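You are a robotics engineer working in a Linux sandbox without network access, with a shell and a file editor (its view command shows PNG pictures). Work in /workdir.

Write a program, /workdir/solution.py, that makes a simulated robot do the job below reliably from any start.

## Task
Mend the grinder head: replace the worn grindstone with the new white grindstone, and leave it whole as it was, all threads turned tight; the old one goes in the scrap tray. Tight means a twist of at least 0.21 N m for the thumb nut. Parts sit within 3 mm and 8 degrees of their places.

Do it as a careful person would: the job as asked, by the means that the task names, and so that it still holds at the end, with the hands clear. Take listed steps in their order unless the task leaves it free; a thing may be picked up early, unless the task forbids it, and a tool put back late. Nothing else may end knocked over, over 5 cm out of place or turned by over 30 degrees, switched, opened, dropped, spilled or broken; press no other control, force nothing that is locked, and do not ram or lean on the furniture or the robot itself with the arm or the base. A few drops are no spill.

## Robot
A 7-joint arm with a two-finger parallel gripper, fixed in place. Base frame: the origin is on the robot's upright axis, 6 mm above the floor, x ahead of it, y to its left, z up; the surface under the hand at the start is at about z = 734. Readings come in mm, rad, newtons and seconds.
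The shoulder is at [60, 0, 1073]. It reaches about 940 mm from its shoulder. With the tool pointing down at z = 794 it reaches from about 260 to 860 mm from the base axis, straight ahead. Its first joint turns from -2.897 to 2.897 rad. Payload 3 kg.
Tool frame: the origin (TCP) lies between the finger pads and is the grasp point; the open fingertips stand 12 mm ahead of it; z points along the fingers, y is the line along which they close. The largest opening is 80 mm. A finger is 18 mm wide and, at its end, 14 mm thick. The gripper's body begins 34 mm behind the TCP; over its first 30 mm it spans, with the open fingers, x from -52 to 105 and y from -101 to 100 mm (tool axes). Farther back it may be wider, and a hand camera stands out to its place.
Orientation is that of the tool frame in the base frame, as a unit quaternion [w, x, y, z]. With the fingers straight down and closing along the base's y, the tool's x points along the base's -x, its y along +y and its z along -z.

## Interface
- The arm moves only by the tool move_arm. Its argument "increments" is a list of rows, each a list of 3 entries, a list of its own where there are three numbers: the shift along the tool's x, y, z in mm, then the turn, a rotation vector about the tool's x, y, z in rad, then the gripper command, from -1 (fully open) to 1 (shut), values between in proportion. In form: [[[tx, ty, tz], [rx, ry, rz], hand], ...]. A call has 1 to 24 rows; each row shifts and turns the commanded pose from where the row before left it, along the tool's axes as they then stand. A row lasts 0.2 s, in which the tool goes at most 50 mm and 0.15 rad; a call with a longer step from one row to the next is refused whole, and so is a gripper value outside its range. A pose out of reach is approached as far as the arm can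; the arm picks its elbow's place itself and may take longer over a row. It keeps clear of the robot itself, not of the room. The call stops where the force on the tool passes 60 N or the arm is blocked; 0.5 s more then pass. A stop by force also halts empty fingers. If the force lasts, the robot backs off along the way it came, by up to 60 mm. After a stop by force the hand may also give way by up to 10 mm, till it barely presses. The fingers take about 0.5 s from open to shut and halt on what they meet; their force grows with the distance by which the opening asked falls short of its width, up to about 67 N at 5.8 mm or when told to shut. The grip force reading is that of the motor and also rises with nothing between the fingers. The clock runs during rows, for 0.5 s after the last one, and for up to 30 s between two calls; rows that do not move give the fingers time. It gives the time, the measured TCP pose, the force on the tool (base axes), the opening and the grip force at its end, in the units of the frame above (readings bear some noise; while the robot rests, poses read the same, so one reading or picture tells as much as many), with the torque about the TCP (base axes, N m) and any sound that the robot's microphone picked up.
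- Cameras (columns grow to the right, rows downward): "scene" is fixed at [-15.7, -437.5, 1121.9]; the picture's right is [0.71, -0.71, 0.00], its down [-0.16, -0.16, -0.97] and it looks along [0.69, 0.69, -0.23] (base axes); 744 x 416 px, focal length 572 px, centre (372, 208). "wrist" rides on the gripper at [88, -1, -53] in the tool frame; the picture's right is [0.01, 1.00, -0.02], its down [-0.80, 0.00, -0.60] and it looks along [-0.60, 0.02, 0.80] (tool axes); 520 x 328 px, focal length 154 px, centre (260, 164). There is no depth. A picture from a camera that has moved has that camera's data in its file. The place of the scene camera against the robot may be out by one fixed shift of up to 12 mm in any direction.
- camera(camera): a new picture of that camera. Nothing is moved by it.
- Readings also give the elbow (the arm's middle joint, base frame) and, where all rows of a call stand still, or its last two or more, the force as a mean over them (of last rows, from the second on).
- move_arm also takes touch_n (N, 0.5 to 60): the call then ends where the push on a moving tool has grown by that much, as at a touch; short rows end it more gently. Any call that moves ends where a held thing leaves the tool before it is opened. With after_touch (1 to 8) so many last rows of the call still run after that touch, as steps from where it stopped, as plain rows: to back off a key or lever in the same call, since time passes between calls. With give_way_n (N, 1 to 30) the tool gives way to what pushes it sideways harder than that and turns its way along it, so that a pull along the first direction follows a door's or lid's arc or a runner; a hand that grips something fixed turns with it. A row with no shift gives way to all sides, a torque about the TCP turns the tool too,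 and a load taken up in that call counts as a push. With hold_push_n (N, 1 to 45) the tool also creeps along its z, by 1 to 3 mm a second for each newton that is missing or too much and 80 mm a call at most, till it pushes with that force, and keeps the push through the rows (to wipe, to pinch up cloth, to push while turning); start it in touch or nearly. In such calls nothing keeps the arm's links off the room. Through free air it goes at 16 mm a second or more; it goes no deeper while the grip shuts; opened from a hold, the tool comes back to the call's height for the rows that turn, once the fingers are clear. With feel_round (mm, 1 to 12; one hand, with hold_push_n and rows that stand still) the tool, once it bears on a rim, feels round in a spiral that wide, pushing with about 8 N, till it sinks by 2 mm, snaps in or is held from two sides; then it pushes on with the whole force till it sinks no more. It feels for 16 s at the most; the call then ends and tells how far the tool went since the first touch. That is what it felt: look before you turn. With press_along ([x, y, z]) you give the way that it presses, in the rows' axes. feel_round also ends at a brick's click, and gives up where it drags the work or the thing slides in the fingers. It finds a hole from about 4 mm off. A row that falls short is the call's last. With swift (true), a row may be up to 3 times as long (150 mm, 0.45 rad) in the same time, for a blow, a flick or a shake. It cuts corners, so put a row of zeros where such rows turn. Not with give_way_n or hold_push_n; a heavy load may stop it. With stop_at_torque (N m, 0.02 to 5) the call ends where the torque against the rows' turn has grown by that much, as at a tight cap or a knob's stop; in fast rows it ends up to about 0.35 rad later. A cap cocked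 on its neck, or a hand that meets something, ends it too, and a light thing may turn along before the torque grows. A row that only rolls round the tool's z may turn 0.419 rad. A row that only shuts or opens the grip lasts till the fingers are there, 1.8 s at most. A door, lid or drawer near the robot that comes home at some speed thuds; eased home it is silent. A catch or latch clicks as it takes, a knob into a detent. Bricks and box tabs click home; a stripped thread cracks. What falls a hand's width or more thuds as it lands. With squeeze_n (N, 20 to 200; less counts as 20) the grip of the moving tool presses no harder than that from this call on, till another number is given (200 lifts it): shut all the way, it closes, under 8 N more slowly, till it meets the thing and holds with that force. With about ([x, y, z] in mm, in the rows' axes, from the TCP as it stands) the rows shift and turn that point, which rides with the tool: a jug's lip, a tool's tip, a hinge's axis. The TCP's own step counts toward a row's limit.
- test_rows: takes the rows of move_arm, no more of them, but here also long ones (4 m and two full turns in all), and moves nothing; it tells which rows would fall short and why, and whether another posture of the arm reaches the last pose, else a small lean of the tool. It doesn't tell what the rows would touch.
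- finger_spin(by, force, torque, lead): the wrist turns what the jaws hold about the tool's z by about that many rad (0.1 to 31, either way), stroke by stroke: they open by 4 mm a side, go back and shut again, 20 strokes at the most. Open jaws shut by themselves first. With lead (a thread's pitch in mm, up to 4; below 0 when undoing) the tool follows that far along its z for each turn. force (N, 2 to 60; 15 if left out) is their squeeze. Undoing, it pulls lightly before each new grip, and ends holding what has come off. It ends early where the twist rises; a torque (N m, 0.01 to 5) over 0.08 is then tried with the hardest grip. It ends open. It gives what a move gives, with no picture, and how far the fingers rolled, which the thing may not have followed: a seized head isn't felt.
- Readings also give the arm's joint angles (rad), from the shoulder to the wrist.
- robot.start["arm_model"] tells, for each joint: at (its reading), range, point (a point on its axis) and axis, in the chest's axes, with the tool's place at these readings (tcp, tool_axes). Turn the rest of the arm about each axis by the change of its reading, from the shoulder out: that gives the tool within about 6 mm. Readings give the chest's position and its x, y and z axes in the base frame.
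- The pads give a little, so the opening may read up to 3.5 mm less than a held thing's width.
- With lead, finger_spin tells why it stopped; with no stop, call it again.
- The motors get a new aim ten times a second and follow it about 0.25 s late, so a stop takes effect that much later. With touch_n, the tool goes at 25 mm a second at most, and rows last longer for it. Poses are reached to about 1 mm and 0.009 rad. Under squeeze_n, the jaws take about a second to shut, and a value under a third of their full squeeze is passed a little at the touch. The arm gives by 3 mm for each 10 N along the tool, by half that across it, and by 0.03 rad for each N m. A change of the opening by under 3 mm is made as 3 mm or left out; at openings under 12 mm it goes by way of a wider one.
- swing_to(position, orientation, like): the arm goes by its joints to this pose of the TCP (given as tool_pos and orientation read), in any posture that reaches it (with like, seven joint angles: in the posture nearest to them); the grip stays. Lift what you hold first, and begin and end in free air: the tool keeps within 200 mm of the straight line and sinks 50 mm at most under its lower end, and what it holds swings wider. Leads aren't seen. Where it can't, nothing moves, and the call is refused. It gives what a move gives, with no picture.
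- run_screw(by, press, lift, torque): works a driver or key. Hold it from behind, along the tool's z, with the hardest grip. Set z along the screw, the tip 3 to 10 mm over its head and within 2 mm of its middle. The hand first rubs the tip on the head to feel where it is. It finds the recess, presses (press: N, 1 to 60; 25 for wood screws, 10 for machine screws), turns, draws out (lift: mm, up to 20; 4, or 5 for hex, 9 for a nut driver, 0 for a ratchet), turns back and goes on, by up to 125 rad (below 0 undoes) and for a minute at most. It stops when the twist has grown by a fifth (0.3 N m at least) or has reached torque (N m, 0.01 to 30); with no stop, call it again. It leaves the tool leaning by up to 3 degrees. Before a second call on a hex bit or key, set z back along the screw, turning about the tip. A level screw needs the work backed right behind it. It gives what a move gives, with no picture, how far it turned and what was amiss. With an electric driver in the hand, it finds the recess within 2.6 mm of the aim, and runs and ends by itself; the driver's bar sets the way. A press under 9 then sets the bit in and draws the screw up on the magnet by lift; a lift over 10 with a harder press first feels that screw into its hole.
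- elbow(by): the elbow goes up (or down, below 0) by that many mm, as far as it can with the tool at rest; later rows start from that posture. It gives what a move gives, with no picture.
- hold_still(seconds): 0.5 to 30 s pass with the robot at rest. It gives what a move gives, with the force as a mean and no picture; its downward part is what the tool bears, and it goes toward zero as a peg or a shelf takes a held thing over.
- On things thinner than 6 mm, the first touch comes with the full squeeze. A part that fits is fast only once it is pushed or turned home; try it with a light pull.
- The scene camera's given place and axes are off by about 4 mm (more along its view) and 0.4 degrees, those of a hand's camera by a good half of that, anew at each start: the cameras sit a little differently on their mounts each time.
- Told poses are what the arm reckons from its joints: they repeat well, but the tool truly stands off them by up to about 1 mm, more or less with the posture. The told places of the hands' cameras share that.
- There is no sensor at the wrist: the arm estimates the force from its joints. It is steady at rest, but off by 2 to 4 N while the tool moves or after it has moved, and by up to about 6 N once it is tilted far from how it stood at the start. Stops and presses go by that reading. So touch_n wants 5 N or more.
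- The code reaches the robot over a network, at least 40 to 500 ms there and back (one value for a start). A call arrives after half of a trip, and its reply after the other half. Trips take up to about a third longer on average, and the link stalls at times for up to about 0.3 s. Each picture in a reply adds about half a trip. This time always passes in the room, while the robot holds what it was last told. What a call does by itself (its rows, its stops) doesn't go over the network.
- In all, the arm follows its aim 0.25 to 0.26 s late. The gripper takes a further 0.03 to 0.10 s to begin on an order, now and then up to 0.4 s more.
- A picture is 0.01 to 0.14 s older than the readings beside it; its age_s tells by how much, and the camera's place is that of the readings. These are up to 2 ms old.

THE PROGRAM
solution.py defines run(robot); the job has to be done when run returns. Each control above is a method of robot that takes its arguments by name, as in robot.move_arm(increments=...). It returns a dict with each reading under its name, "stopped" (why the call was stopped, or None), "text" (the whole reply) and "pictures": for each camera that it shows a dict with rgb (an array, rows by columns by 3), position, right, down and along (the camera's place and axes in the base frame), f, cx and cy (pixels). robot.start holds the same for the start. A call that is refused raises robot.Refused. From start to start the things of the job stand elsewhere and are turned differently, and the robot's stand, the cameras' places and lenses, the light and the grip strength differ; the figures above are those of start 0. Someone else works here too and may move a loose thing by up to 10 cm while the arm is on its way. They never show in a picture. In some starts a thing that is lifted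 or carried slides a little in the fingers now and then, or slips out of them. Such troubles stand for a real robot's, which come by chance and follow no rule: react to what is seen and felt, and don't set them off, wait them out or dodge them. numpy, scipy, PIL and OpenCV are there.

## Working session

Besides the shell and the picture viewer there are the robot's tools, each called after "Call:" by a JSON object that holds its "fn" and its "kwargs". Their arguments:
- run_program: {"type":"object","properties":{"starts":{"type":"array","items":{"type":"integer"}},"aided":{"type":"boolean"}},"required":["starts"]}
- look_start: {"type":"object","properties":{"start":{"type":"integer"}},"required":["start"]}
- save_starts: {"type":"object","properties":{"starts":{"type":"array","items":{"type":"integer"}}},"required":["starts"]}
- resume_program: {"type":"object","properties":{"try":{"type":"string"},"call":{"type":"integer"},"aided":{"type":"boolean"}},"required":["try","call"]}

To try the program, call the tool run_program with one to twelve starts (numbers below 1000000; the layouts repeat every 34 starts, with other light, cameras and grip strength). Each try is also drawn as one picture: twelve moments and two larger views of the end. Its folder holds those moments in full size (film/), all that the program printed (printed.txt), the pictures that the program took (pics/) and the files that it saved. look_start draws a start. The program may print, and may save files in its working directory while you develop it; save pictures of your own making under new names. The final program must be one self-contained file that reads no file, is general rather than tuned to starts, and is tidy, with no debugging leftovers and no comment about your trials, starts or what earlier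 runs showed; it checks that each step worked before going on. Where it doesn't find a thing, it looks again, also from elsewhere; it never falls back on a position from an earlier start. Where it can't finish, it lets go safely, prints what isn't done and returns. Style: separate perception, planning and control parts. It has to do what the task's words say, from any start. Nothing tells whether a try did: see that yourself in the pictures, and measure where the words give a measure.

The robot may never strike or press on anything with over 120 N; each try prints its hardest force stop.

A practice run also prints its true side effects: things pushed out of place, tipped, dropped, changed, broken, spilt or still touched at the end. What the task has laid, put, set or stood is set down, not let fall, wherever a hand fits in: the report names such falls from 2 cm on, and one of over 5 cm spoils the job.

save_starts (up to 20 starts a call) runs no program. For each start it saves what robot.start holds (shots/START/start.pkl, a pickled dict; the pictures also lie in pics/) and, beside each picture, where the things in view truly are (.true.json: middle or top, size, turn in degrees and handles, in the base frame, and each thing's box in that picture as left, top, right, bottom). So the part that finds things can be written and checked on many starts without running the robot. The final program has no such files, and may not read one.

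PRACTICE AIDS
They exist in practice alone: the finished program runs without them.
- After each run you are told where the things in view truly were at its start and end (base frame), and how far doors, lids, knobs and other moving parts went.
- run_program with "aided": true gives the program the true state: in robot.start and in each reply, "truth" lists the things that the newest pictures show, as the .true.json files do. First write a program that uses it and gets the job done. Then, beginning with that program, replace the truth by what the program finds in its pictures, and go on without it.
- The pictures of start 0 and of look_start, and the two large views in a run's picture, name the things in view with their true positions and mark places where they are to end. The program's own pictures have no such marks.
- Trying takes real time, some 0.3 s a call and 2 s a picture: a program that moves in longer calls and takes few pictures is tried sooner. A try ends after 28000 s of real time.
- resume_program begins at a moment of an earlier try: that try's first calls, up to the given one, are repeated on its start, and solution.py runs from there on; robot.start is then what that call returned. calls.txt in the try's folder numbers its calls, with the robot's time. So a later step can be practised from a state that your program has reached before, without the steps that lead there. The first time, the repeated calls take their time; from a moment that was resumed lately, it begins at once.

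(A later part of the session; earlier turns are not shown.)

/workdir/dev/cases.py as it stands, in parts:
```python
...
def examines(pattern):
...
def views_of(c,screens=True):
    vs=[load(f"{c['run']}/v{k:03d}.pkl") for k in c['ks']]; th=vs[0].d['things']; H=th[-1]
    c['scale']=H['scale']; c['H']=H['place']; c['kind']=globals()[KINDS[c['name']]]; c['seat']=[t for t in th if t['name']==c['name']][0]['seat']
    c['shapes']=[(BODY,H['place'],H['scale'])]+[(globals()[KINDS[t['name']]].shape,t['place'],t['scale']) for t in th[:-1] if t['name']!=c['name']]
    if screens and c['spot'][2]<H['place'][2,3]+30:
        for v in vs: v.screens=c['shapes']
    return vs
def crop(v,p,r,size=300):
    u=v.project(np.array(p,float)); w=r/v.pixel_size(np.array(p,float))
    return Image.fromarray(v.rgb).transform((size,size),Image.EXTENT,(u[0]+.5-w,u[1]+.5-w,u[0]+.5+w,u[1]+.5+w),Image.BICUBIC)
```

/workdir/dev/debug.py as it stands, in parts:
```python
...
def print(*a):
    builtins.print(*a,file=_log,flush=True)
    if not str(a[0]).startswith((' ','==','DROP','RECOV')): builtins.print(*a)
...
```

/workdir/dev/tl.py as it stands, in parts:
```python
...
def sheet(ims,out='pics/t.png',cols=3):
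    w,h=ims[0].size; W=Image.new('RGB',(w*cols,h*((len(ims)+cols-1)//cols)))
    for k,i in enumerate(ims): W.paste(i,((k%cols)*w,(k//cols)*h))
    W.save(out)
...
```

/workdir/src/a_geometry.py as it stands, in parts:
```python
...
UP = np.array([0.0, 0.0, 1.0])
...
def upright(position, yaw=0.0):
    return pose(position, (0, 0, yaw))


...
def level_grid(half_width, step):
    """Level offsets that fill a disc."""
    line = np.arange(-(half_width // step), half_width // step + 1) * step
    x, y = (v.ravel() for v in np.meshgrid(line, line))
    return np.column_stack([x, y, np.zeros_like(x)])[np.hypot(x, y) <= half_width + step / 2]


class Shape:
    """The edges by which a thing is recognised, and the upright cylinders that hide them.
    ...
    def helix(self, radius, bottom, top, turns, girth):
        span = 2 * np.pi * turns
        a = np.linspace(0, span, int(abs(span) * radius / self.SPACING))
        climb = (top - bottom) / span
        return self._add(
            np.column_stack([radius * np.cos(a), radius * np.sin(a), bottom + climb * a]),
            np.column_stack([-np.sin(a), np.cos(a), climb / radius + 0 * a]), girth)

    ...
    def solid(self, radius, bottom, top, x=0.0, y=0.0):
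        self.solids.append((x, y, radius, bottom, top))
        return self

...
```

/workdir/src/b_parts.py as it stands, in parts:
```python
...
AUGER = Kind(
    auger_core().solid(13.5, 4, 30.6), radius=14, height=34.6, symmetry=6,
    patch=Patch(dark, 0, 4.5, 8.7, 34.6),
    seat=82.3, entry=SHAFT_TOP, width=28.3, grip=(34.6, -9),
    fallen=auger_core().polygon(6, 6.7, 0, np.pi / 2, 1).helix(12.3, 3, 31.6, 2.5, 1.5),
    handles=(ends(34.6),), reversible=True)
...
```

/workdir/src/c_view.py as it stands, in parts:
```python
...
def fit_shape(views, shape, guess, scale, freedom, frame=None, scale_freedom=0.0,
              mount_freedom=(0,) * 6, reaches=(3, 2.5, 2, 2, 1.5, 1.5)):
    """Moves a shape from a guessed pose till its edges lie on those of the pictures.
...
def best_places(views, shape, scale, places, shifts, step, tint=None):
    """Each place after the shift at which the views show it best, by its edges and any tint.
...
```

```bash
cd /workdir; for r in runs/025*; do echo $r; grep -E "DROP|EXAMINE|RIGHTING|RECOV|FAILED" $r/log.txt | cut -c1-190; done
```

```text
runs/025_start24
   EXAMINE auger | 17 20 | 170.7 532.3 738.7 | q 0.01 [149.4 500.6 764.7] 53 true [([108.0, 607.0, 755.0], 0)] cpu 17
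   EXAMINE auger | 22 25 | 250.1 537.9 738.7 | q 0.06 [233.8 558.9 761.7] 80 true [([108.0, 607.0, 755.0], 0)] cpu 17
   EXAMINE auger | 26 29 | 105.1 612.9 738.7 | q 0.54 [108.5 607.  755.7] 1 true [([108.0, 607.0, 755.0], 0)] cpu 16
DROP auger [ -34. -135.   70.] 57
   EXAMINE auger | 33 36 | 306.3 578.4 738.7 | q 0.02 [282.2 557.5 757.3] 110 true [([335.0, 638.0, 757.0], 111)] cpu 16
   EXAMINE auger | 38 41 | 335.1 637.9 738.7 | q 0.43 [335.5 638.  757.1] 111 true [([335.0, 638.0, 757.0], 111)] cpu 17
   RIGHTING auger lean 31 x.z 0.21 y.z 0.47 width 27 landing 14 room 0.3 cpu 6
   EXAMINE auger | 42 45 | 136.4 567.2 738.7 | q 0.52 [139.7 564.6 755.8] 0 true [([139.0, 565.0, 755.0], 180)] cpu 16
RECOVERED auger [([139.0, 565.0, 755.0], 180)]
DROP left thumb nut [ -6. -82.  70.] 30
   EXAMINE left thumb nut | 50 53 | 330.1 547.9 738.7 | q 0.44 [328.8 547.  753.6] 87 true [([328.0, 547.0, 753.0], 90), ([415.0, 453.0, 749.0], 0)] cpu 11
   RIGHTING left thumb nut lean 20 x.z -0.04 y.z 0.34 width 28 landing 25 room 5.0 cpu 2
   EXAMINE left thumb nut | 54 57 | 172.3 507.8 738.7 | q 0.62 [169.6 498.6 748.9] 2 true [([169.0, 499.0, 749.0], 0), ([415.0, 453.0, 749.0], 0)] cpu 9
RECOVERED left thumb nut [([169.0, 499.0, 749.0], 0), ([415.0, 453.0, 749.0], 0)]
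DROP auger [ 100. -121.   70.] 48
   EXAMINE auger | 61 64 | 419.1 503.0 738.7 | q 0.28 [386.9 485.4 758.7] 11 true [] cpu 17
   EXAMINE auger | 66 69 | 385.1 487.9 738.7 | q 0.56 [381.8 486.  755.8] 179 true [] cpu 17
RECOVERED auger []
DROP right thumb nut [ -69. -133.   70.] 40
   EXAMINE right thumb nut | 73 76 | 280.2 602.3 738.7 | q 0.5 [292.2 606.8 753.3] 88 true [] cpu 9
   RIGHTING right thumb nut lean 11 x.z -0.07 y.z -0.17 width 28 landing 88 room 5.9 cpu 2
   EXAMINE right thumb nut | 77 80 | 117.9 554.0 738.7 | q 0.51 [115.2 554.2 753.1] 87 true [([169.0, 499.0, 749.0], 0), ([115.0, 554.0, 753.0], 90)] cpu 9
   RIGHTING right thumb nut lean 39 x.z -0.63 y.z -0.0 width 28 landing 0 room 5.0 cpu 3
   EXAMINE right thumb nut | 81 84 | 119.8 563.3 738.7 | q 0.65 [119.3 563.6 749. ] 2 true [([169.0, 499.0, 749.0], 0), ([119.0, 564.0, 749.0], 0)] cpu 9
RECOVERED right thumb nut [([169.0, 499.0, 749.0], 0), ([119.0, 564.0, 749.0], 0)]
DROP auger [-28. -44. 128.] 18
   EXAMINE auger | 89 92 | 345.1 587.9 738.7 | q 0.42 [343.6 584.8 752.7] 93 true [([344.0, 585.0, 752.0], 90)] cpu 16
   EXAMINE auger | 93 96 | 250.1 537.9 738.7 | q 0.06 [247.  534.6 755.1] 164 true [([344.0, 585.0, 752.0], 90)] cpu 16
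   EXAMINE auger | 97 100 | 360.1 442.9 738.7 | q 0.06 [357.1 445.3 752.3] 4 true [] cpu 16
   EXAMINE auger | 101 104 | 418.8 660.0 802.5 | q 0.26 [419.8 662.4 833.1] 2 true [([344.0, 585.0, 752.0], 90)] cpu 26
   EXAMINE auger | 106 109 | 290.1 527.9 738.7 | q 0.07 [259.  526.9 750.3] 86 true [([344.0, 585.0, 752.0], 90)] cpu 14
   RIGHTING auger lean 40 x.z 0.62 y.z 0.17 width 27 landing 7 room -0.9 cpu 3
   EXAMINE auger | 113 116 | 337.6 363.1 738.7 | q 0.56 [335.1 362.8 755.5] 0 true [] cpu 16
RECOVERED auger []
DROP left thumb nut [ 50. -85.  70.] 46
   EXAMINE left thumb nut | 121 124 | 385.1 497.9 738.7 | q 0.58 [385.3 498.8 743.3] 1 true [] cpu 10
   RIGHTING left thumb nut lean 9 x.z -0.15 y.z 0.02 width 28 landing 0 room 4.9 cpu 7
   EXAMINE left thumb nut | 125 128 | 170.2 512.5 738.7 | q 0.57 [170.8 513.2 743.6] 1 true [] cpu 10
   RIGHTING left thumb nut lean 1 x.z -0.01 y.z 0.0 width 28 landing 0 room 14.8 cpu 7
   EXAMINE left thumb nut | 129 132 | 170.4 513.6 738.7 | q 0.54 [169.9 513.4 743.4] 1 true [] cpu 10
   RIGHTING left thumb nut lean 1 x.z -0.02 y.z -0.0 width 28 landing 0 room 10.7 cpu 7
   EXAMINE left thumb nut | 133 136 | 170.5 513.1 738.7 | q 0.55 [170.1 513.4 743.3] 2 true [] cpu 10
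   RIGHTING left thumb nut lean 2 x.z -0.03 y.z -0.0 width 28 landing 0 room 6.7 cpu 7
   EXAMINE left thumb nut | 137 140 | 170.5 513.2 738.7 | q 0.53 [170.2 513.6 743.3] 1 true [] cpu 10
   RIGHTING left thumb nut lean 1 x.z -0.02 y.z -0.0 width 28 landing 0 room 17.1 cpu 6
   EXAMINE left thumb nut | 141 144 | 171.0 512.9 738.7 | q 0.57 [170.9 513.  749.9] 179 true [] cpu 11
   RIGHTING left thumb nut lean 36 x.z -0.58 y.z 0.01 width 28 landing 92 room 9.4 cpu 8
FAILED left thumb nut the left thumb nut could not be stood up
FAILED auger the arm was stopped on its way
runs/025_start25
DROP auger [ -92. -142.   70.] 54
   EXAMINE auger | 18 21 | 412.7 469.2 742.7 | q 0.0 [431.6 449.1 763.5] 68 true [([367.0, 541.0, 761.0], 90)] cpu 16
   EXAMINE auger | 23 26 | 364.9 553.2 742.7 | q 0.31 [367.1 541.1 761.2] 87 true [([367.0, 541.0, 761.0], 90)] cpu 16
   EXAMINE auger | 27 30 | 504.9 233.2 742.7 | q 0.07 [512.8 220.6 756.3] 98 true [] cpu 17
   EXAMINE auger | 31 34 | 554.9 223.2 742.7 | q 0.11 [574.5 199.2 758.8] 85 true [([367.0, 541.0, 761.0], 90)] cpu 15
   EXAMINE auger | 35 38 | 579.4 494.9 806.6 | q 0.19 [579.4 499.5 841.3] 125 true [([367.0, 541.0, 761.0], 90)] cpu 28
   EXAMINE auger | 40 43 | 574.9 218.2 742.7 | q 0.14 [586.6 189.4 756.6] 96 true [([367.0, 541.0, 761.0], 90)] cpu 14
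   EXAMINE auger | 44 47 | 594.9 183.2 742.7 | q 0.11 [585.7 158.8 754.9] 82 true [([367.0, 541.0, 761.0], 90)] cpu 13
   EXAMINE auger | 49 52 | 349.9 548.2 742.7 | q 0.35 [366.8 541.6 761.2] 92 true [([367.0, 541.0, 761.0], 90)] cpu 16
   EXAMINE auger | 54 57 | 589.9 213.2 742.7 | q 0.11 [587.6 177.8 755.4] 90 true [([367.0, 541.0, 761.0], 90)] cpu 15
   EXAMINE auger | 58 61 | 519.9 143.2 742.7 | q 0.14 [544.3 140.1 755.6] 80 true [] cpu 14
   RIGHTING auger lean 18 x.z -0.27 y.z -0.17 width 28 landing 24 room 5.7 cpu 4
   EXAMINE auger | 63 66 | 441.2 265.8 742.7 | q 0.47 [431.4 271.6 759.5] 0 true [([432.0, 271.0, 760.0], 180)] cpu 17
RECOVERED auger [([432.0, 271.0, 760.0], 180)]
DROP left thumb nut [-118.  -95.   70.] 42
   EXAMINE left thumb nut | 70 73 | 430.4 520.3 742.7 | q 0.2 [419.1 487.4 768. ] 123 true [([419.0, 485.0, 761.0], 90), ([555.0, 288.0, 753.0], 0)] cpu 9
   EXAMINE left thumb nut | 75 78 | 499.9 228.2 742.7 | q 0.07 [506.3 219.8 756.3] 60 true [([419.0, 485.0, 761.0], 90), ([555.0, 288.0, 753.0], 0)] cpu 10
   EXAMINE left thumb nut | 79 82 | 594.9 203.2 742.7 | q 0.1 [593.1 173.4 751.6] 87 true [([419.0, 485.0, 761.0], 90), ([555.0, 288.0, 753.0], 0)] cpu 9
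   EXAMINE left thumb nut | 83 86 | 504.9 168.2 742.7 | q 0.11 [528.8 140.9 752.4] 83 true [([419.0, 485.0, 761.0], 90), ([555.0, 288.0, 753.0], 0)] cpu 9
   EXAMINE left thumb nut | 87 90 | 579.4 494.9 826.0 | q 0.22 [560.2 484.8 841.5] 67 true [([419.0, 485.0, 761.0], 90), ([555.0, 288.0, 753.0], 0)] cpu 14
   EXAMINE left thumb nut | 92 95 | 414.9 488.2 742.7 | q 0.36 [418.5 485.5 761.7] 90 true [([419.0, 485.0, 761.0], 90), ([555.0, 288.0, 753.0], 0)] cpu 9
   EXAMINE left thumb nut | 98 101 | 584.9 218.2 742.7 | q 0.13 [591.3 187.9 754.1] 88 true [([419.0, 485.0, 761.0], 90), ([555.0, 288.0, 753.0], 0)] cpu 9
   RIGHTING left thumb nut lean 30 x.z -0.5 y.z 0.0 width 28 landing 7 room 1.4 cpu 2
   EXAMINE left thumb nut | 103 106 | 369.8 343.6 742.7 | q 0.52 [370.5 338.  756.8] 1 true [([371.0, 338.0, 757.0], 0), ([561.0, 290.0, 753.0], 0)] cpu 9
   RIGHTING left thumb nut lean 1 x.z -0.01 y.z 0.0 width 28 landing 0 room 20.4 cpu 10
   EXAMINE left thumb nut | 107 110 | 370.6 343.7 742.7 | q 0.54 [370.4 341.9 757. ] 0 true [([371.0, 342.0, 757.0], 0), ([561.0, 290.0, 753.0], 0)] cpu 10
   RIGHTING left thumb nut lean 0 x.z -0.0 y.z 0.0 width 28 landing 0 room 21.4 cpu 11
   EXAMINE left thumb nut | 111 114 | 369.5 343.9 742.7 | q 0.52 [367.4 342.8 757.2] 2 true [([368.0, 343.0, 757.0], 0), ([561.0, 290.0, 753.0], 0)] cpu 9
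   RIGHTING left thumb nut lean 2 x.z -0.03 y.z 0.0 width 28 landing 0 room 25.4 cpu 10
   EXAMINE left thumb nut | 115 118 | 367.4 342.8 742.7 | q 0.53 [368.3 334.8 756.9] 1 true [([368.0, 335.0, 757.0], 0), ([561.0, 290.0, 753.0], 0)] cpu 9
   RIGHTING left thumb nut lean 1 x.z -0.02 y.z 0.0 width 28 landing 0 room 20.8 cpu 9
   EXAMINE left thumb nut | 119 122 | 368.3 334.8 742.7 | q 0.54 [369.3 336.8 757.1] 0 true [([369.0, 337.0, 757.0], 0), ([561.0, 290.0, 753.0], 0)] cpu 10
   RIGHTING left thumb nut lean 0 x.z -0.0 y.z 0.0 width 28 landing 0 room 19.0 cpu 9
FAILED left thumb nut the left thumb nut could not be stood up
   EXAMINE auger | 124 127 | 431.4 271.5 742.7 | q 0.07 [430.  292.  760.3] 104 true [] cpu 16
   EXAMINE auger | 129 132 | 504.9 233.2 742.7 | q 0.08 [529.5 255.6 764.3] 110 true [([541.0, 271.0, 760.0], 180)] cpu 16
   EXAMINE auger | 133 136 | 539.9 268.2 742.7 | q 0.51 [540.5 271.  759.4] 0 true [([541.0, 271.0, 760.0], 180)] cpu 14
   EXAMINE auger | 138 141 | 540.7 271.4 742.7 | q 0.52 [540.5 271.1 759.7] 179 true [([541.0, 271.0, 760.0], 180)] cpu 13
   EXAMINE auger | 143 146 | 540.3 271.3 742.7 | q 0.55 [540.5 271.3 759.8] 179 true [([541.0, 271.0, 760.0], 180)] cpu 13
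   EXAMINE auger | 148 151 | 540.4 271.5 742.7 | q 0.51 [540.5 271.2 759.8] 179 true [([541.0, 271.0, 760.0], 180)] cpu 14
   EXAMINE auger | 153 156 | 540.4 271.5 742.7 | q 0.52 [540.5 271.2 759.7] 179 true [([541.0, 271.0, 760.0], 180)] cpu 13
FAILED auger the auger does not stand where it was left
DROP right thumb nut [  13. -122.   70.] 44
   EXAMINE right thumb nut | 162 165 | 497.1 404.2 742.7 | q 0.45 [502.3 415.9 757.2] 90 true [([370.0, 338.0, 757.0], 0), ([503.0, 416.0, 757.0], 90)] cpu 10
   RIGHTING right thumb nut lean 25 x.z -0.38 y.z 0.17 width 28 landing 90 room 6.2 cpu 3
   EXAMINE right thumb nut | 166 169 | 451.0 278.7 742.7 | q 0.4 [442.9 277.2 757.2] 89 true [([361.0, 340.0, 757.0], 0), ([444.0, 277.0, 757.0], 90)] cpu 9
   EXAMINE right thumb nut | 171 174 | 504.9 233.2 742.7 | q 0.09 [506.6 220.6 757.8] 67 true [([361.0, 340.0, 757.0], 0), ([444.0, 277.0, 757.0], 90)] cpu 10
   EXAMINE right thumb nut | 175 178 | 504.9 173.2 742.7 | q 0.09 [524.7 144.3 752.8] 85 true [([361.0, 340.0, 757.0], 0), ([444.0, 277.0, 757.0], 90)] cpu 8
   EXAMINE right thumb nut | 179 182 | 579.4 494.9 826.0 | q 0.22 [560.  484.7 841.1] 67 true [([361.0, 340.0, 757.0], 0), ([444.0, 277.0, 757.0], 90)] cpu 13
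   EXAMINE right thumb nut | 184 187 | 574.9 218.2 742.7 | q 0.15 [591.1 187.5 753.8] 98 true [([361.0, 340.0, 757.0], 0), ([444.0, 277.0, 757.0], 90)] cpu 9
   EXAMINE right thumb nut | 188 191 | 594.9 183.2 742.7 | q 0.07 [599.1 166.6 753.6] 68 true [([361.0, 340.0, 757.0], 0), ([444.0, 277.0, 757.0], 90)] cpu 9
   EXAMINE right thumb nut | 193 196 | 434.9 283.2 742.7 | q 0.21 [444.  275.4 761.3] 99 true [([361.0, 340.0, 757.0], 0), ([444.0, 277.0, 757.0], 90)] cpu 10
   EXAMINE right thumb nut | 197 200 | 419.9 243.2 742.7 | q 0.16 [440.4 270.5 760.4] 140 true [([361.0, 340.0, 757.0], 0), ([444.0, 277.0, 757.0], 90)] cpu 10
   EXAMINE right thumb nut | 201 204 | 434.9 323.2 742.7 | q 0.17 [441.2 287.1 764. ] 59 true [([361.0, 340.0, 757.0], 0), ([444.0, 277.0, 757.0], 90)] cpu 10
   EXAMINE right thumb nut | 206 209 | 439.9 268.2 742.7 | q 0.33 [439.9 280.5 764.5] 59 true [([361.0, 340.0, 757.0], 0), ([444.0, 277.0, 757.0], 90)] cpu 10
   RIGHTING right thumb nut lean 20 x.z -0.29 y.z 0.17 width 28 landing 15 room 5.6 cpu 3
FAILED right thumb nut the arm was stopped on its way
runs/025_start26
DROP auger [ -58. -122.   70.] 60
   EXAMINE auger | 18 21 | 301.7 595.2 734.8 | q 0.03 [324.9 624.2 760.3] 110 true [] cpu 17
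   EXAMINE auger | 23 26 | 224.9 559.3 734.8 | q 0.03 [220.3 554.8 755. ] 167 true [] cpu 17
   EXAMINE auger | 27 30 | 354.9 669.3 734.8 | q 0.32 [355.3 655.9 756. ] 85 true [([358.0, 662.0, 756.0], 90)] cpu 15
   EXAMINE auger | 31 34 | 424.7 650.5 800.1 | q 0.18 [427.3 649.5 838.4] 53 true [([358.0, 662.0, 756.0], 90)] cpu 28
   RIGHTING auger lean 41 x.z 0.66 y.z 0.0 width 28 landing 2 room -2.5 cpu 5
   EXAMINE auger | 39 42 | 543.1 306.5 734.8 | q 0.51 [540.3 306.3 751.7] 180 true [([540.0, 307.0, 752.0], 0)] cpu 18
RECOVERED auger [([540.0, 307.0, 752.0], 0)]
DROP left thumb nut [ 11. -72.  70.] 26
   EXAMINE left thumb nut | 47 50 | 429.9 509.3 734.8 | q 0.63 [428.9 508.3 744.9] 1 true [([429.0, 508.0, 745.0], 0), ([385.0, 450.0, 745.0], 0)] cpu 10
RECOVERED left thumb nut [([429.0, 508.0, 745.0], 0), ([385.0, 450.0, 745.0], 0)]
DROP auger [ 44. -62.  70.] 37
   EXAMINE auger | 55 58 | 409.9 569.3 734.8 | q 0.54 [404.4 565.8 751.9] 0 true [([404.0, 566.0, 752.0], 0)] cpu 18
RECOVERED auger [([404.0, 566.0, 752.0], 0)]
DROP right thumb nut [-57. -97.  70.] 43
   EXAMINE right thumb nut | 63 66 | 314.9 609.3 734.8 | q 0.66 [316.1 605.4 744.6] 1 true [([429.0, 508.0, 745.0], 0), ([316.0, 606.0, 745.0], 0)] cpu 9
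RECOVERED right thumb nut [([429.0, 508.0, 745.0], 0), ([316.0, 606.0, 745.0], 0)]
DROP auger [-31. -18. 128.] 9
   EXAMINE auger | 71 74 | 284.9 554.3 734.8 | q 0.06 [273.9 538.  756.9] 98 true [] cpu 14
   EXAMINE auger | 75 78 | 224.9 559.3 734.8 | q 0.04 [224.9 555.7 750.9] 2 true [] cpu 15
   EXAMINE auger | 79 82 | 424.7 650.5 800.1 | q 0.39 [428.1 623.2 812.9] 89 true [([428.0, 624.0, 813.0], 90)] cpu 27
   RIGHTING auger lean 2 x.z -0.03 y.z 0.02 width 34 landing 89 room 1.6 cpu 2
   EXAMINE auger | 87 90 | 524.3 297.4 734.8 | q 0.42 [524.2 297.7 748.4] 92 true [([524.0, 298.0, 748.0], 90)] cpu 16
   EXAMINE auger | 92 95 | 229.9 559.3 734.8 | q 0.06 [223.9 552.1 752.3] 167 true [] cpu 16
   EXAMINE auger | 96 99 | 424.7 650.5 800.1 | q 0.18 [427.4 649.6 838. ] 127 true [([524.0, 298.0, 748.0], 90)] cpu 26
   RIGHTING auger lean 28 x.z -0.47 y.z 0.0 width 28 landing 0 room 42.5 cpu 5
   EXAMINE auger | 104 107 | 539.5 305.2 734.8 | q 0.5 [539.7 305.3 751.8] 180 true [([540.0, 305.0, 752.0], 0)] cpu 16
RECOVERED auger [([540.0, 305.0, 752.0], 0)]
DROP left thumb nut [-62. -68.  70.] 52
   EXAMINE left thumb nut | 112 115 | 339.9 544.3 734.8 | q 0.44 [338.4 542.8 749.8] 89 true [([339.0, 543.0, 749.0], 90), ([316.0, 606.0, 745.0], 0)] cpu 10
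   RIGHTING left thumb nut lean 20 x.z -0.01 y.z 0.34 width 29 landing 29 room 1.8 cpu 3
   EXAMINE left thumb nut | 116 119 | 387.1 370.9 734.8 | q 0.59 [387.2 379.  745.2] 3 true [([387.0, 379.0, 745.0], 0), ([316.0, 606.0, 745.0], 0)] cpu 9
RECOVERED left thumb nut [([387.0, 379.0, 745.0], 0), ([316.0, 606.0, 745.0], 0)]
DROP auger [  2. -36. 128.] 4
   EXAMINE auger | 124 127 | 219.9 554.3 734.8 | q 0.05 [227.1 543.8 748. ] 82 true [] cpu 16
   EXAMINE auger | 128 131 | 424.7 650.5 800.1 | q 0.49 [405.1 632.  816.6] 2 true [([405.0, 633.0, 816.0], 0)] cpu 26
   RIGHTING auger lean 2 x.z 0.03 y.z -0.0 width 28 landing 0 room 5.3 cpu 16
   EXAMINE auger | 132 135 | 539.6 304.3 734.8 | q 0.49 [540.9 305.3 751.8] 179 true [([541.0, 305.0, 752.0], 0)] cpu 16
RECOVERED auger [([541.0, 305.0, 752.0], 0)]
runs/025_start33
DROP auger [  -5. -151.   70.] 56
   EXAMINE auger | 18 21 | 275.2 539.3 742.2 | q 0.08 [297.8 508.5 762.1] 101 true [([320.0, 584.0, 756.0], 90)] cpu 17
   EXAMINE auger | 23 26 | 319.4 580.0 742.2 | q 0.37 [321.7 584.9 758.3] 84 true [([320.0, 584.0, 756.0], 90)] cpu 12
   EXAMINE auger | 27 30 | 254.4 445.0 742.2 | q 0.06 [244.1 448.  756.1] 80 true [([320.0, 584.0, 756.0], 90)] cpu 17
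   EXAMINE auger | 31 34 | 169.4 540.0 742.2 | q 0.03 [173.5 530.3 755.3] 83 true [([320.0, 584.0, 756.0], 90)] cpu 15
   EXAMINE auger | 35 38 | 372.2 652.8 810.7 | q 0.2 [370.7 653.7 850.8] 136 true [([320.0, 584.0, 756.0], 90)] cpu 26
   EXAMINE auger | 40 43 | 199.4 540.0 742.2 | q 0.05 [203.4 528.6 763.4] 98 true [([320.0, 584.0, 756.0], 90)] cpu 14
   EXAMINE auger | 44 47 | 129.4 545.0 742.2 | q 0.04 [130.2 536.8 760.1] 154 true [([320.0, 584.0, 756.0], 90)] cpu 16
   RIGHTING auger lean 49 x.z 0.74 y.z -0.17 width 29 landing 21 room -2.3 cpu 6
FAILED auger the arm was stopped on its way
DROP left thumb nut [103. -87.  70.] 49
   EXAMINE left thumb nut | 54 57 | 397.1 520.4 742.2 | q 0.38 [368.7 514.6 760.2] 72 true [([378.0, 482.0, 769.0], 90), ([474.0, 475.0, 753.0], 0)] cpu 10
   EXAMINE left thumb nut | 59 62 | 254.4 445.0 742.2 | q 0.05 [244.5 443.8 756.8] 56 true [([378.0, 482.0, 769.0], 90), ([474.0, 475.0, 753.0], 0)] cpu 9
   EXAMINE left thumb nut | 63 66 | 149.4 460.0 742.2 | q 0.03 [153.5 466.6 758.2] 66 true [([378.0, 482.0, 769.0], 90), ([474.0, 475.0, 753.0], 0)] cpu 9
   EXAMINE left thumb nut | 67 70 | 129.4 540.0 742.2 | q 0.05 [134.8 538.2 755.4] 163 true [([378.0, 482.0, 769.0], 90), ([474.0, 475.0, 753.0], 0)] cpu 10
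   EXAMINE left thumb nut | 71 74 | 372.2 652.8 831.5 | q 0.25 [381.3 616.7 844.7] 80 true [([378.0, 482.0, 769.0], 90), ([474.0, 475.0, 753.0], 0)] cpu 15
   EXAMINE left thumb nut | 76 79 | 199.4 540.0 742.2 | q 0.03 [207.5 552.5 761. ] 90 true [([378.0, 482.0, 769.0], 90), ([474.0, 475.0, 753.0], 0)] cpu 10
   EXAMINE left thumb nut | 82 85 | 389.4 460.0 742.2 | q 0.26 [379.4 482.  768. ] 95 true [([378.0, 482.0, 769.0], 90), ([474.0, 475.0, 753.0], 0)] cpu 9
   RIGHTING left thumb nut lean 25 x.z 0.28 y.z 0.33 width 30 landing 72 room -3.5 cpu 2
   EXAMINE left thumb nut | 87 90 | 368.7 514.6 742.2 | q 0.32 [375.  507.6 759.1] 57 true [([376.0, 469.0, 769.0], 90), ([474.0, 475.0, 753.0], 0)] cpu 7
   EXAMINE left thumb nut | 92 95 | 389.4 465.0 742.2 | q 0.37 [375.8 468.9 768.1] 90 true [([376.0, 469.0, 769.0], 90), ([474.0, 475.0, 753.0], 0)] cpu 9
   EXAMINE left thumb nut | 96 99 | 254.4 440.0 742.2 | q 0.04 [244.3 441.5 758.9] 67 true [([376.0, 469.0, 769.0], 90), ([474.0, 475.0, 753.0], 0)] cpu 9
   EXAMINE left thumb nut | 100 103 | 149.4 460.0 742.2 | q 0.04 [180.6 443.7 757.9] 98 true [([376.0, 469.0, 769.0], 90), ([474.0, 475.0, 753.0], 0)] cpu 9
   EXAMINE left thumb nut | 104 107 | 372.2 652.8 831.5 | q 0.23 [351.6 639.8 844.3] 68 true [([376.0, 469.0, 769.0], 90), ([474.0, 475.0, 753.0], 0)] cpu 13
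   EXAMINE left thumb nut | 109 112 | 199.4 540.0 742.2 | q 0.04 [198.7 538.6 754.7] 94 true [([376.0, 469.0, 769.0], 90), ([474.0, 475.0, 753.0], 0)] cpu 9
   EXAMINE left thumb nut | 114 117 | 369.4 445.0 742.2 | q 0.4 [375.8 468.6 768.3] 89 true [([376.0, 469.0, 769.0], 90), ([474.0, 475.0, 753.0], 0)] cpu 8
   RIGHTING left thumb nut lean 3 x.z 0.04 y.z 0.0 width 30 landing 35 room 2.1 cpu 4
   EXAMINE left thumb nut | 120 123 | 61.4 563.5 742.2 | q 0.6 [ 62.3 562.8 756.6] 42 true [([62.0, 563.0, 756.0], 43), ([474.0, 475.0, 753.0], 0)] cpu 10
   RIGHTING left thumb nut lean 2 x.z 0.03 y.z -0.0 width 30 landing 0 room 20.6 cpu 3
   EXAMINE left thumb nut | 124 127 | 55.6 565.2 742.2 | q 0.68 [ 56.1 565.4 753.2] 2 true [([56.0, 565.0, 753.0], 0), ([474.0, 475.0, 753.0], 0)] cpu 9
RECOVERED left thumb nut [([56.0, 565.0, 753.0], 0), ([474.0, 475.0, 753.0], 0)]
DROP right thumb nut [ -14. -130.   70.] 48
   EXAMINE right thumb nut | 131 134 | 279.2 560.3 742.2 | q 0.14 [309.5 581.9 758.6] 107 true [([56.0, 565.0, 753.0], 0), ([235.0, 514.0, 761.0], 180)] cpu 10
   EXAMINE right thumb nut | 136 139 | 234.4 515.0 742.2 | q 0.51 [235.8 513.6 755.3] 3 true [([56.0, 565.0, 753.0], 0), ([235.0, 514.0, 761.0], 180)] cpu 10
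RECOVERED right thumb nut [([56.0, 565.0, 753.0], 0), ([235.0, 514.0, 761.0], 180)]
DROP left thumb nut [128. -70.  70.] 31
   EXAMINE left thumb nut | 143 146 | 428.0 518.4 742.2 | q 0.43 [430.3 533.5 757.3] 88 true [([430.0, 534.0, 757.0], 90), ([235.0, 514.0, 761.0], 180)] cpu 9
   RIGHTING left thumb nut lean 13 x.z -0.14 y.z 0.17 width 30 landing 88 room 5.0 cpu 2
   EXAMINE left thumb nut | 147 150 | 54.8 552.8 742.2 | q 0.49 [ 61. 553. 758.] 90 true [([61.0, 553.0, 757.0], 90), ([235.0, 514.0, 761.0], 180)] cpu 9
   RIGHTING left thumb nut lean 24 x.z -0.37 y.z -0.17 width 30 landing 11 room 4.8 cpu 3
FAILED left thumb nut the arm was stopped on its way
```

```bash
cd /workdir && grep -B5 "SETBACK tip_up" runs/025_start33/log.txt | grep -v test | cut -c1-300; echo; grep -m1 -B4 -A3 "SETBACK carry" runs/025_start24/log.txt | cut -c1-300;  grep -m1 -B1 "SETBACK back_off" runs/025_start24/log.txt | cut -c1-300; echo; grep -B2 "SETBACK tip_up" runs/025_start25/log.txt | cut -c1-300; grep -B4 "SETBACK home_in" runs/025_start25/log.txt | tail -5| cut -c1-200
cat > dev/t22.py <<'EOF'
exec(open('/workdir/dev/cases.py').read())
ims=[]
for c in examines('runs/025*'):
    if (int(c['run'].split('start')[1]),c['ks'][0]) in [(24,26),(24,42),(24,125)]:
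        p=c['true'][0] if c['true'] else c['spot']+14*UP
        ims+=[crop(v,np.array(p)+5*UP,28,330) for v in views_of(c)]
sheet(ims,cols=4)
EOF
python3 dev/t22.py
```

```text
  #199 t590.9 tip_up n5 p[303.9, 573.2, 795.8] y-160.4 l49 F[0.9, -2.2, 2.1] Mz0.14 g44.0/0.2 
  #200 t593.9 tip_up n11 p[330.4, 587.5, 769.8] y-160.4 l49 F[-0.3, -2.3, 3.9] Mz0.19 g44.0/0.0 
  #201 t595.5 tip_up n2 p[330.2, 587.6, 770.0] y-160.7 l49 F[-0.8, -2.1, 3.9] Mz0.15 g27.9/56.5 
  #202 t597.0 tip_up n9 p[330.4, 587.3, 770.0] y-161.1 l49 F[-0.4, -1.3, 3.4] Mz0.13 g27.9/56.9 stopped in row 4: the force on the tool changed by as much as was asked; the commanded pose now lies on the row's line, as far along as the tool got
  #203 t598.5 tip_up n24 p[330.7, 587.4, 771.6] y-161.3 l48 F[0.7, 1.9, 0.6] Mz0.09 g27.9/57.2 stopped in row 3: the force on the tool passed its limit at 97 N (the readings are from after the stop); the commanded pose is now the measured one
!! SETBACK tip_up(auger) the arm was stopped on its way
--
  #491 t1465.3 tip_up n9 p[54.5, 532.8, 800.3] y91.0 l24 F[1.6, -2.0, 1.4] Mz0.13 g44.0/0.1 
  #492 t1468.1 tip_up n10 p[61.6, 548.0, 763.9] y90.9 l24 F[1.8, -3.3, 2.7] Mz0.11 g44.0/0.1 
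  #493 t1469.6 tip_up n2 p[61.4, 547.9, 763.9] y91.0 l24 F[1.8, -3.3, 2.8] Mz0.1 g29.4/55.1 
  #494 t1470.8 tip_up n2 p[60.9, 548.6, 768.0] y91.0 l24 F[1.9, -4.0, 1.5] Mz0.07 g29.4/55.1 
  #495 t1474.3 tip_up n24 p[60.2, 558.2, 908.4] y150.3 l25 F[1.0, -2.5, 0.8] Mz-0.27 g0.0/44.8 heard: thud | stopped in row 14: the held thing left the tool; the commanded pose is now the measured one
!! SETBACK tip_up(left thumb nut) the arm was stopped on its way

  #633 t1639.2  n13 p[365.7, 456.2, 957.1] y61.1 l22 F[1.5, 1.1, -1.7] Mz0.0 g26.5/38.6 out of reach, approached as far as the arm can: row 8 (row 8: joint 5, 6 at its end (1 is at the shoulder); short by 34.0 mm and 0.087 rad)
== free_hand(auger) call 633
== park(auger) call 633
  #634 t1641.0 carry n14 p[298.7, 504.7, 928.4] y30.4 l25 F[0.5, 0.5, -0.4] Mz-0.13 g26.5/39.1 out of reach, approached as far as the arm can: row 5 (row 5: joint 5, 6 at its end (1 is at the shoulder); short by 10.0 mm and 0.07 rad)
!! SETBACK carry(auger) the arm was stopped on its way
== park(auger) call 634
  #635 t1641.9 carry n10 p[290.8, 508.6, 923.3] y27.4 l26 F[0.3, -0.1, -2.0] Mz0.0 g26.5/39.1 out of reach, approached as far as the arm can: row 1 (row 1: joint 5, 6 at its end (1 is at the shoulder); short by 10.0 mm and 0.052 rad)
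!! SETBACK carry(auger) the arm was stopped on its way
  #640 t1651.4 back_off n4 p[268.9, 505.3, 862.9] y26.1 l20 F[0.3, 0.1, -1.7] Mz0.01 g43.7/0.0 out of reach, approached as far as the arm can: row 2 (row 2: joint 5, 6 at its end (1 is at the shoulder); short by 16.0 mm and 0.105 rad)
!! SETBACK back_off() the arm was stopped on its way

  #708 t2047.0 tip_up n24 p[441.7, 278.9, 787.6] y136.2 l23 F[-1.1, -3.7, 32.6] Mz0.05 g27.4/45.1 
  #709 t2048.6 tip_up n5 p[439.3, 283.2, 788.6] y134.3 l57 F[-1.5, -0.9, 48.7] Mz0.02 g27.2/44.4 
!! SETBACK tip_up(right thumb nut) the arm was stopped on its way
  #559 picture v157 ['home_in']
   sightings [(0.69, 541, 272), (0.47, 655, 299), (0.25, 506, 229)]
   spot auger False [540.31 271.42 742.92] yaw -131.1 tilt 0.0 moved 0.0
     T feed auger [541.0, 271.0, 760.0] -129.0 180 [743.0, 776.0]
!! SETBACK home_in(auger) the auger does not stand where it was left
```

View /workdir/pics/t.png

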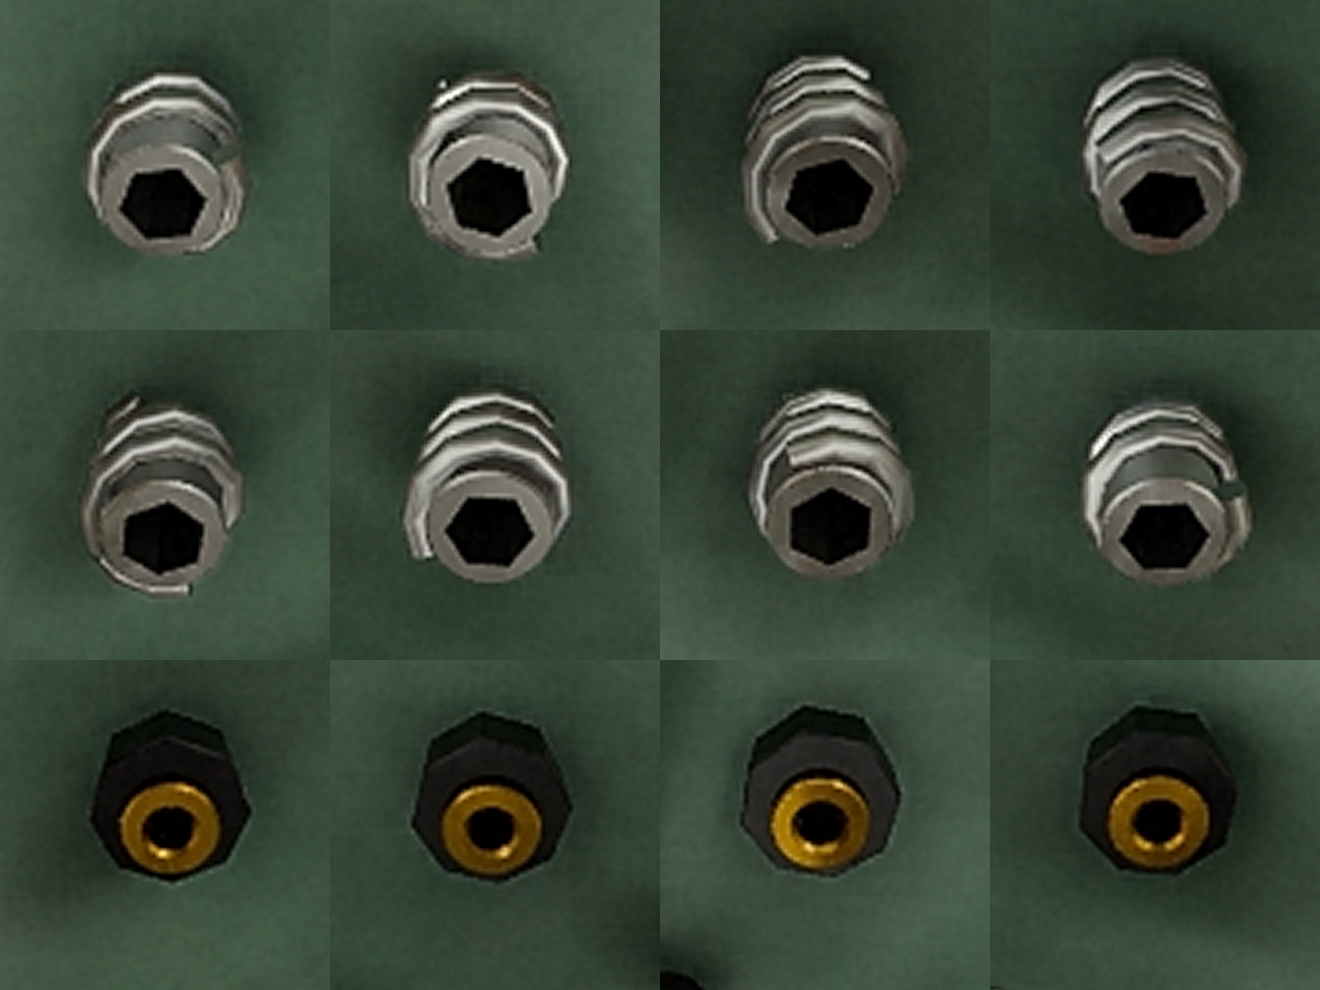

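```bash
cd /workdir && cat > dev/t23.py <<'EOF'
exec(open('/workdir/dev/cases.py').read())
for c in examines('runs/025*'):
    if c['name']=='auger' and c['true'] and c['d']<12 and c['true'][1] in(0,180) and c['ks'][0]<140:
        vs=views_of(c); s=c['scale']; p=np.array(c['true'][0])-17.3*s*UP
        g=best_places(vs,AUGER.shape,s,[upright(p,a) for a in np.arange(0,1.05,.1)],level_grid(2,.5),.5)
        f=fit_shape(vs,AUGER.shape,g[0],s,(2,2,1.5,0,0,.1)); res=[]
        sh=Shape().solid(9.8,0,34.6).helix(12.3,3,31.6,2.5,1.3)
        for a in np.arange(0,6.28,np.pi/6):
            h=fit_shape(vs,sh,f.place@upright((0,0,0),a),s,(0,0,2,0,0,0),reaches=(3,2,2,1.5,1.5)); res.append((round(h.quality,2),round(np.degrees(a))%60,round(h.place[2,3]-f.place[2,3],1)))
        print(c['run'][-7:],c['true'][1],[tuple(map(float,r)) for r in sorted(res)[::-1][:4]])
EOF
python3 dev/t23.py & python3 dev/t21.py 'runs/022*' 'lambda c: c["spot"][2]>770 and c["d"]>45 and c["name"][-3:] in ("ate","one") and c["ks"][0]<125' ; wait
```

```text
start24 0 [(0.49, 30.0, 0.7), (0.46, 30.0, -0.7), (0.46, 0.0, 1.2), (0.46, 0.0, -0.1)]
start24 180 [(0.42, 0.0, 0.9), (0.41, 30.0, 0.6), (0.41, 30.0, -0.4), (0.41, 0.0, 0.2)]
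start25 180 [(0.43, 30.0, 0.7), (0.43, 0.0, 1.5), (0.42, 30.0, 2.2), (0.42, 0.0, -0.0)]
start25 180 [(0.46, 30.0, 0.6), (0.44, 0.0, 1.5), (0.44, 0.0, -0.1), (0.43, 30.0, 2.2)]
start25 180 [(0.47, 30.0, 0.6), (0.45, 0.0, 1.4), (0.45, 0.0, -0.1), (0.44, 30.0, 2.2)]
start26 0 [(0.44, 0.0, 1.3), (0.43, 30.0, 0.7), (0.42, 0.0, -0.1), (0.41, 30.0, 2.0)]
start26 0 [(0.47, 30.0, 0.4), (0.47, 0.0, 1.2), (0.46, 30.0, 2.1), (0.45, 0.0, 2.8)]
start26 0 [(0.44, 30.0, 0.7), (0.44, 0.0, 1.5), (0.42, 0.0, 0.0), (0.41, 30.0, 2.1)]
start26 0 [(0.41, 30.0, 0.9), (0.41, 0.0, 0.3), (0.4, 30.0, -0.2), (0.4, 0.0, 1.2)]Traceback (most recent call last):
  File "/workdir/dev/t21.py", line 22, in <module>
    sheet(ims,cols=6)
    ~~~~~^^^^^^^^^^^^
  File "<string>", line 15, in sheet
IndexError: list index out of range
```

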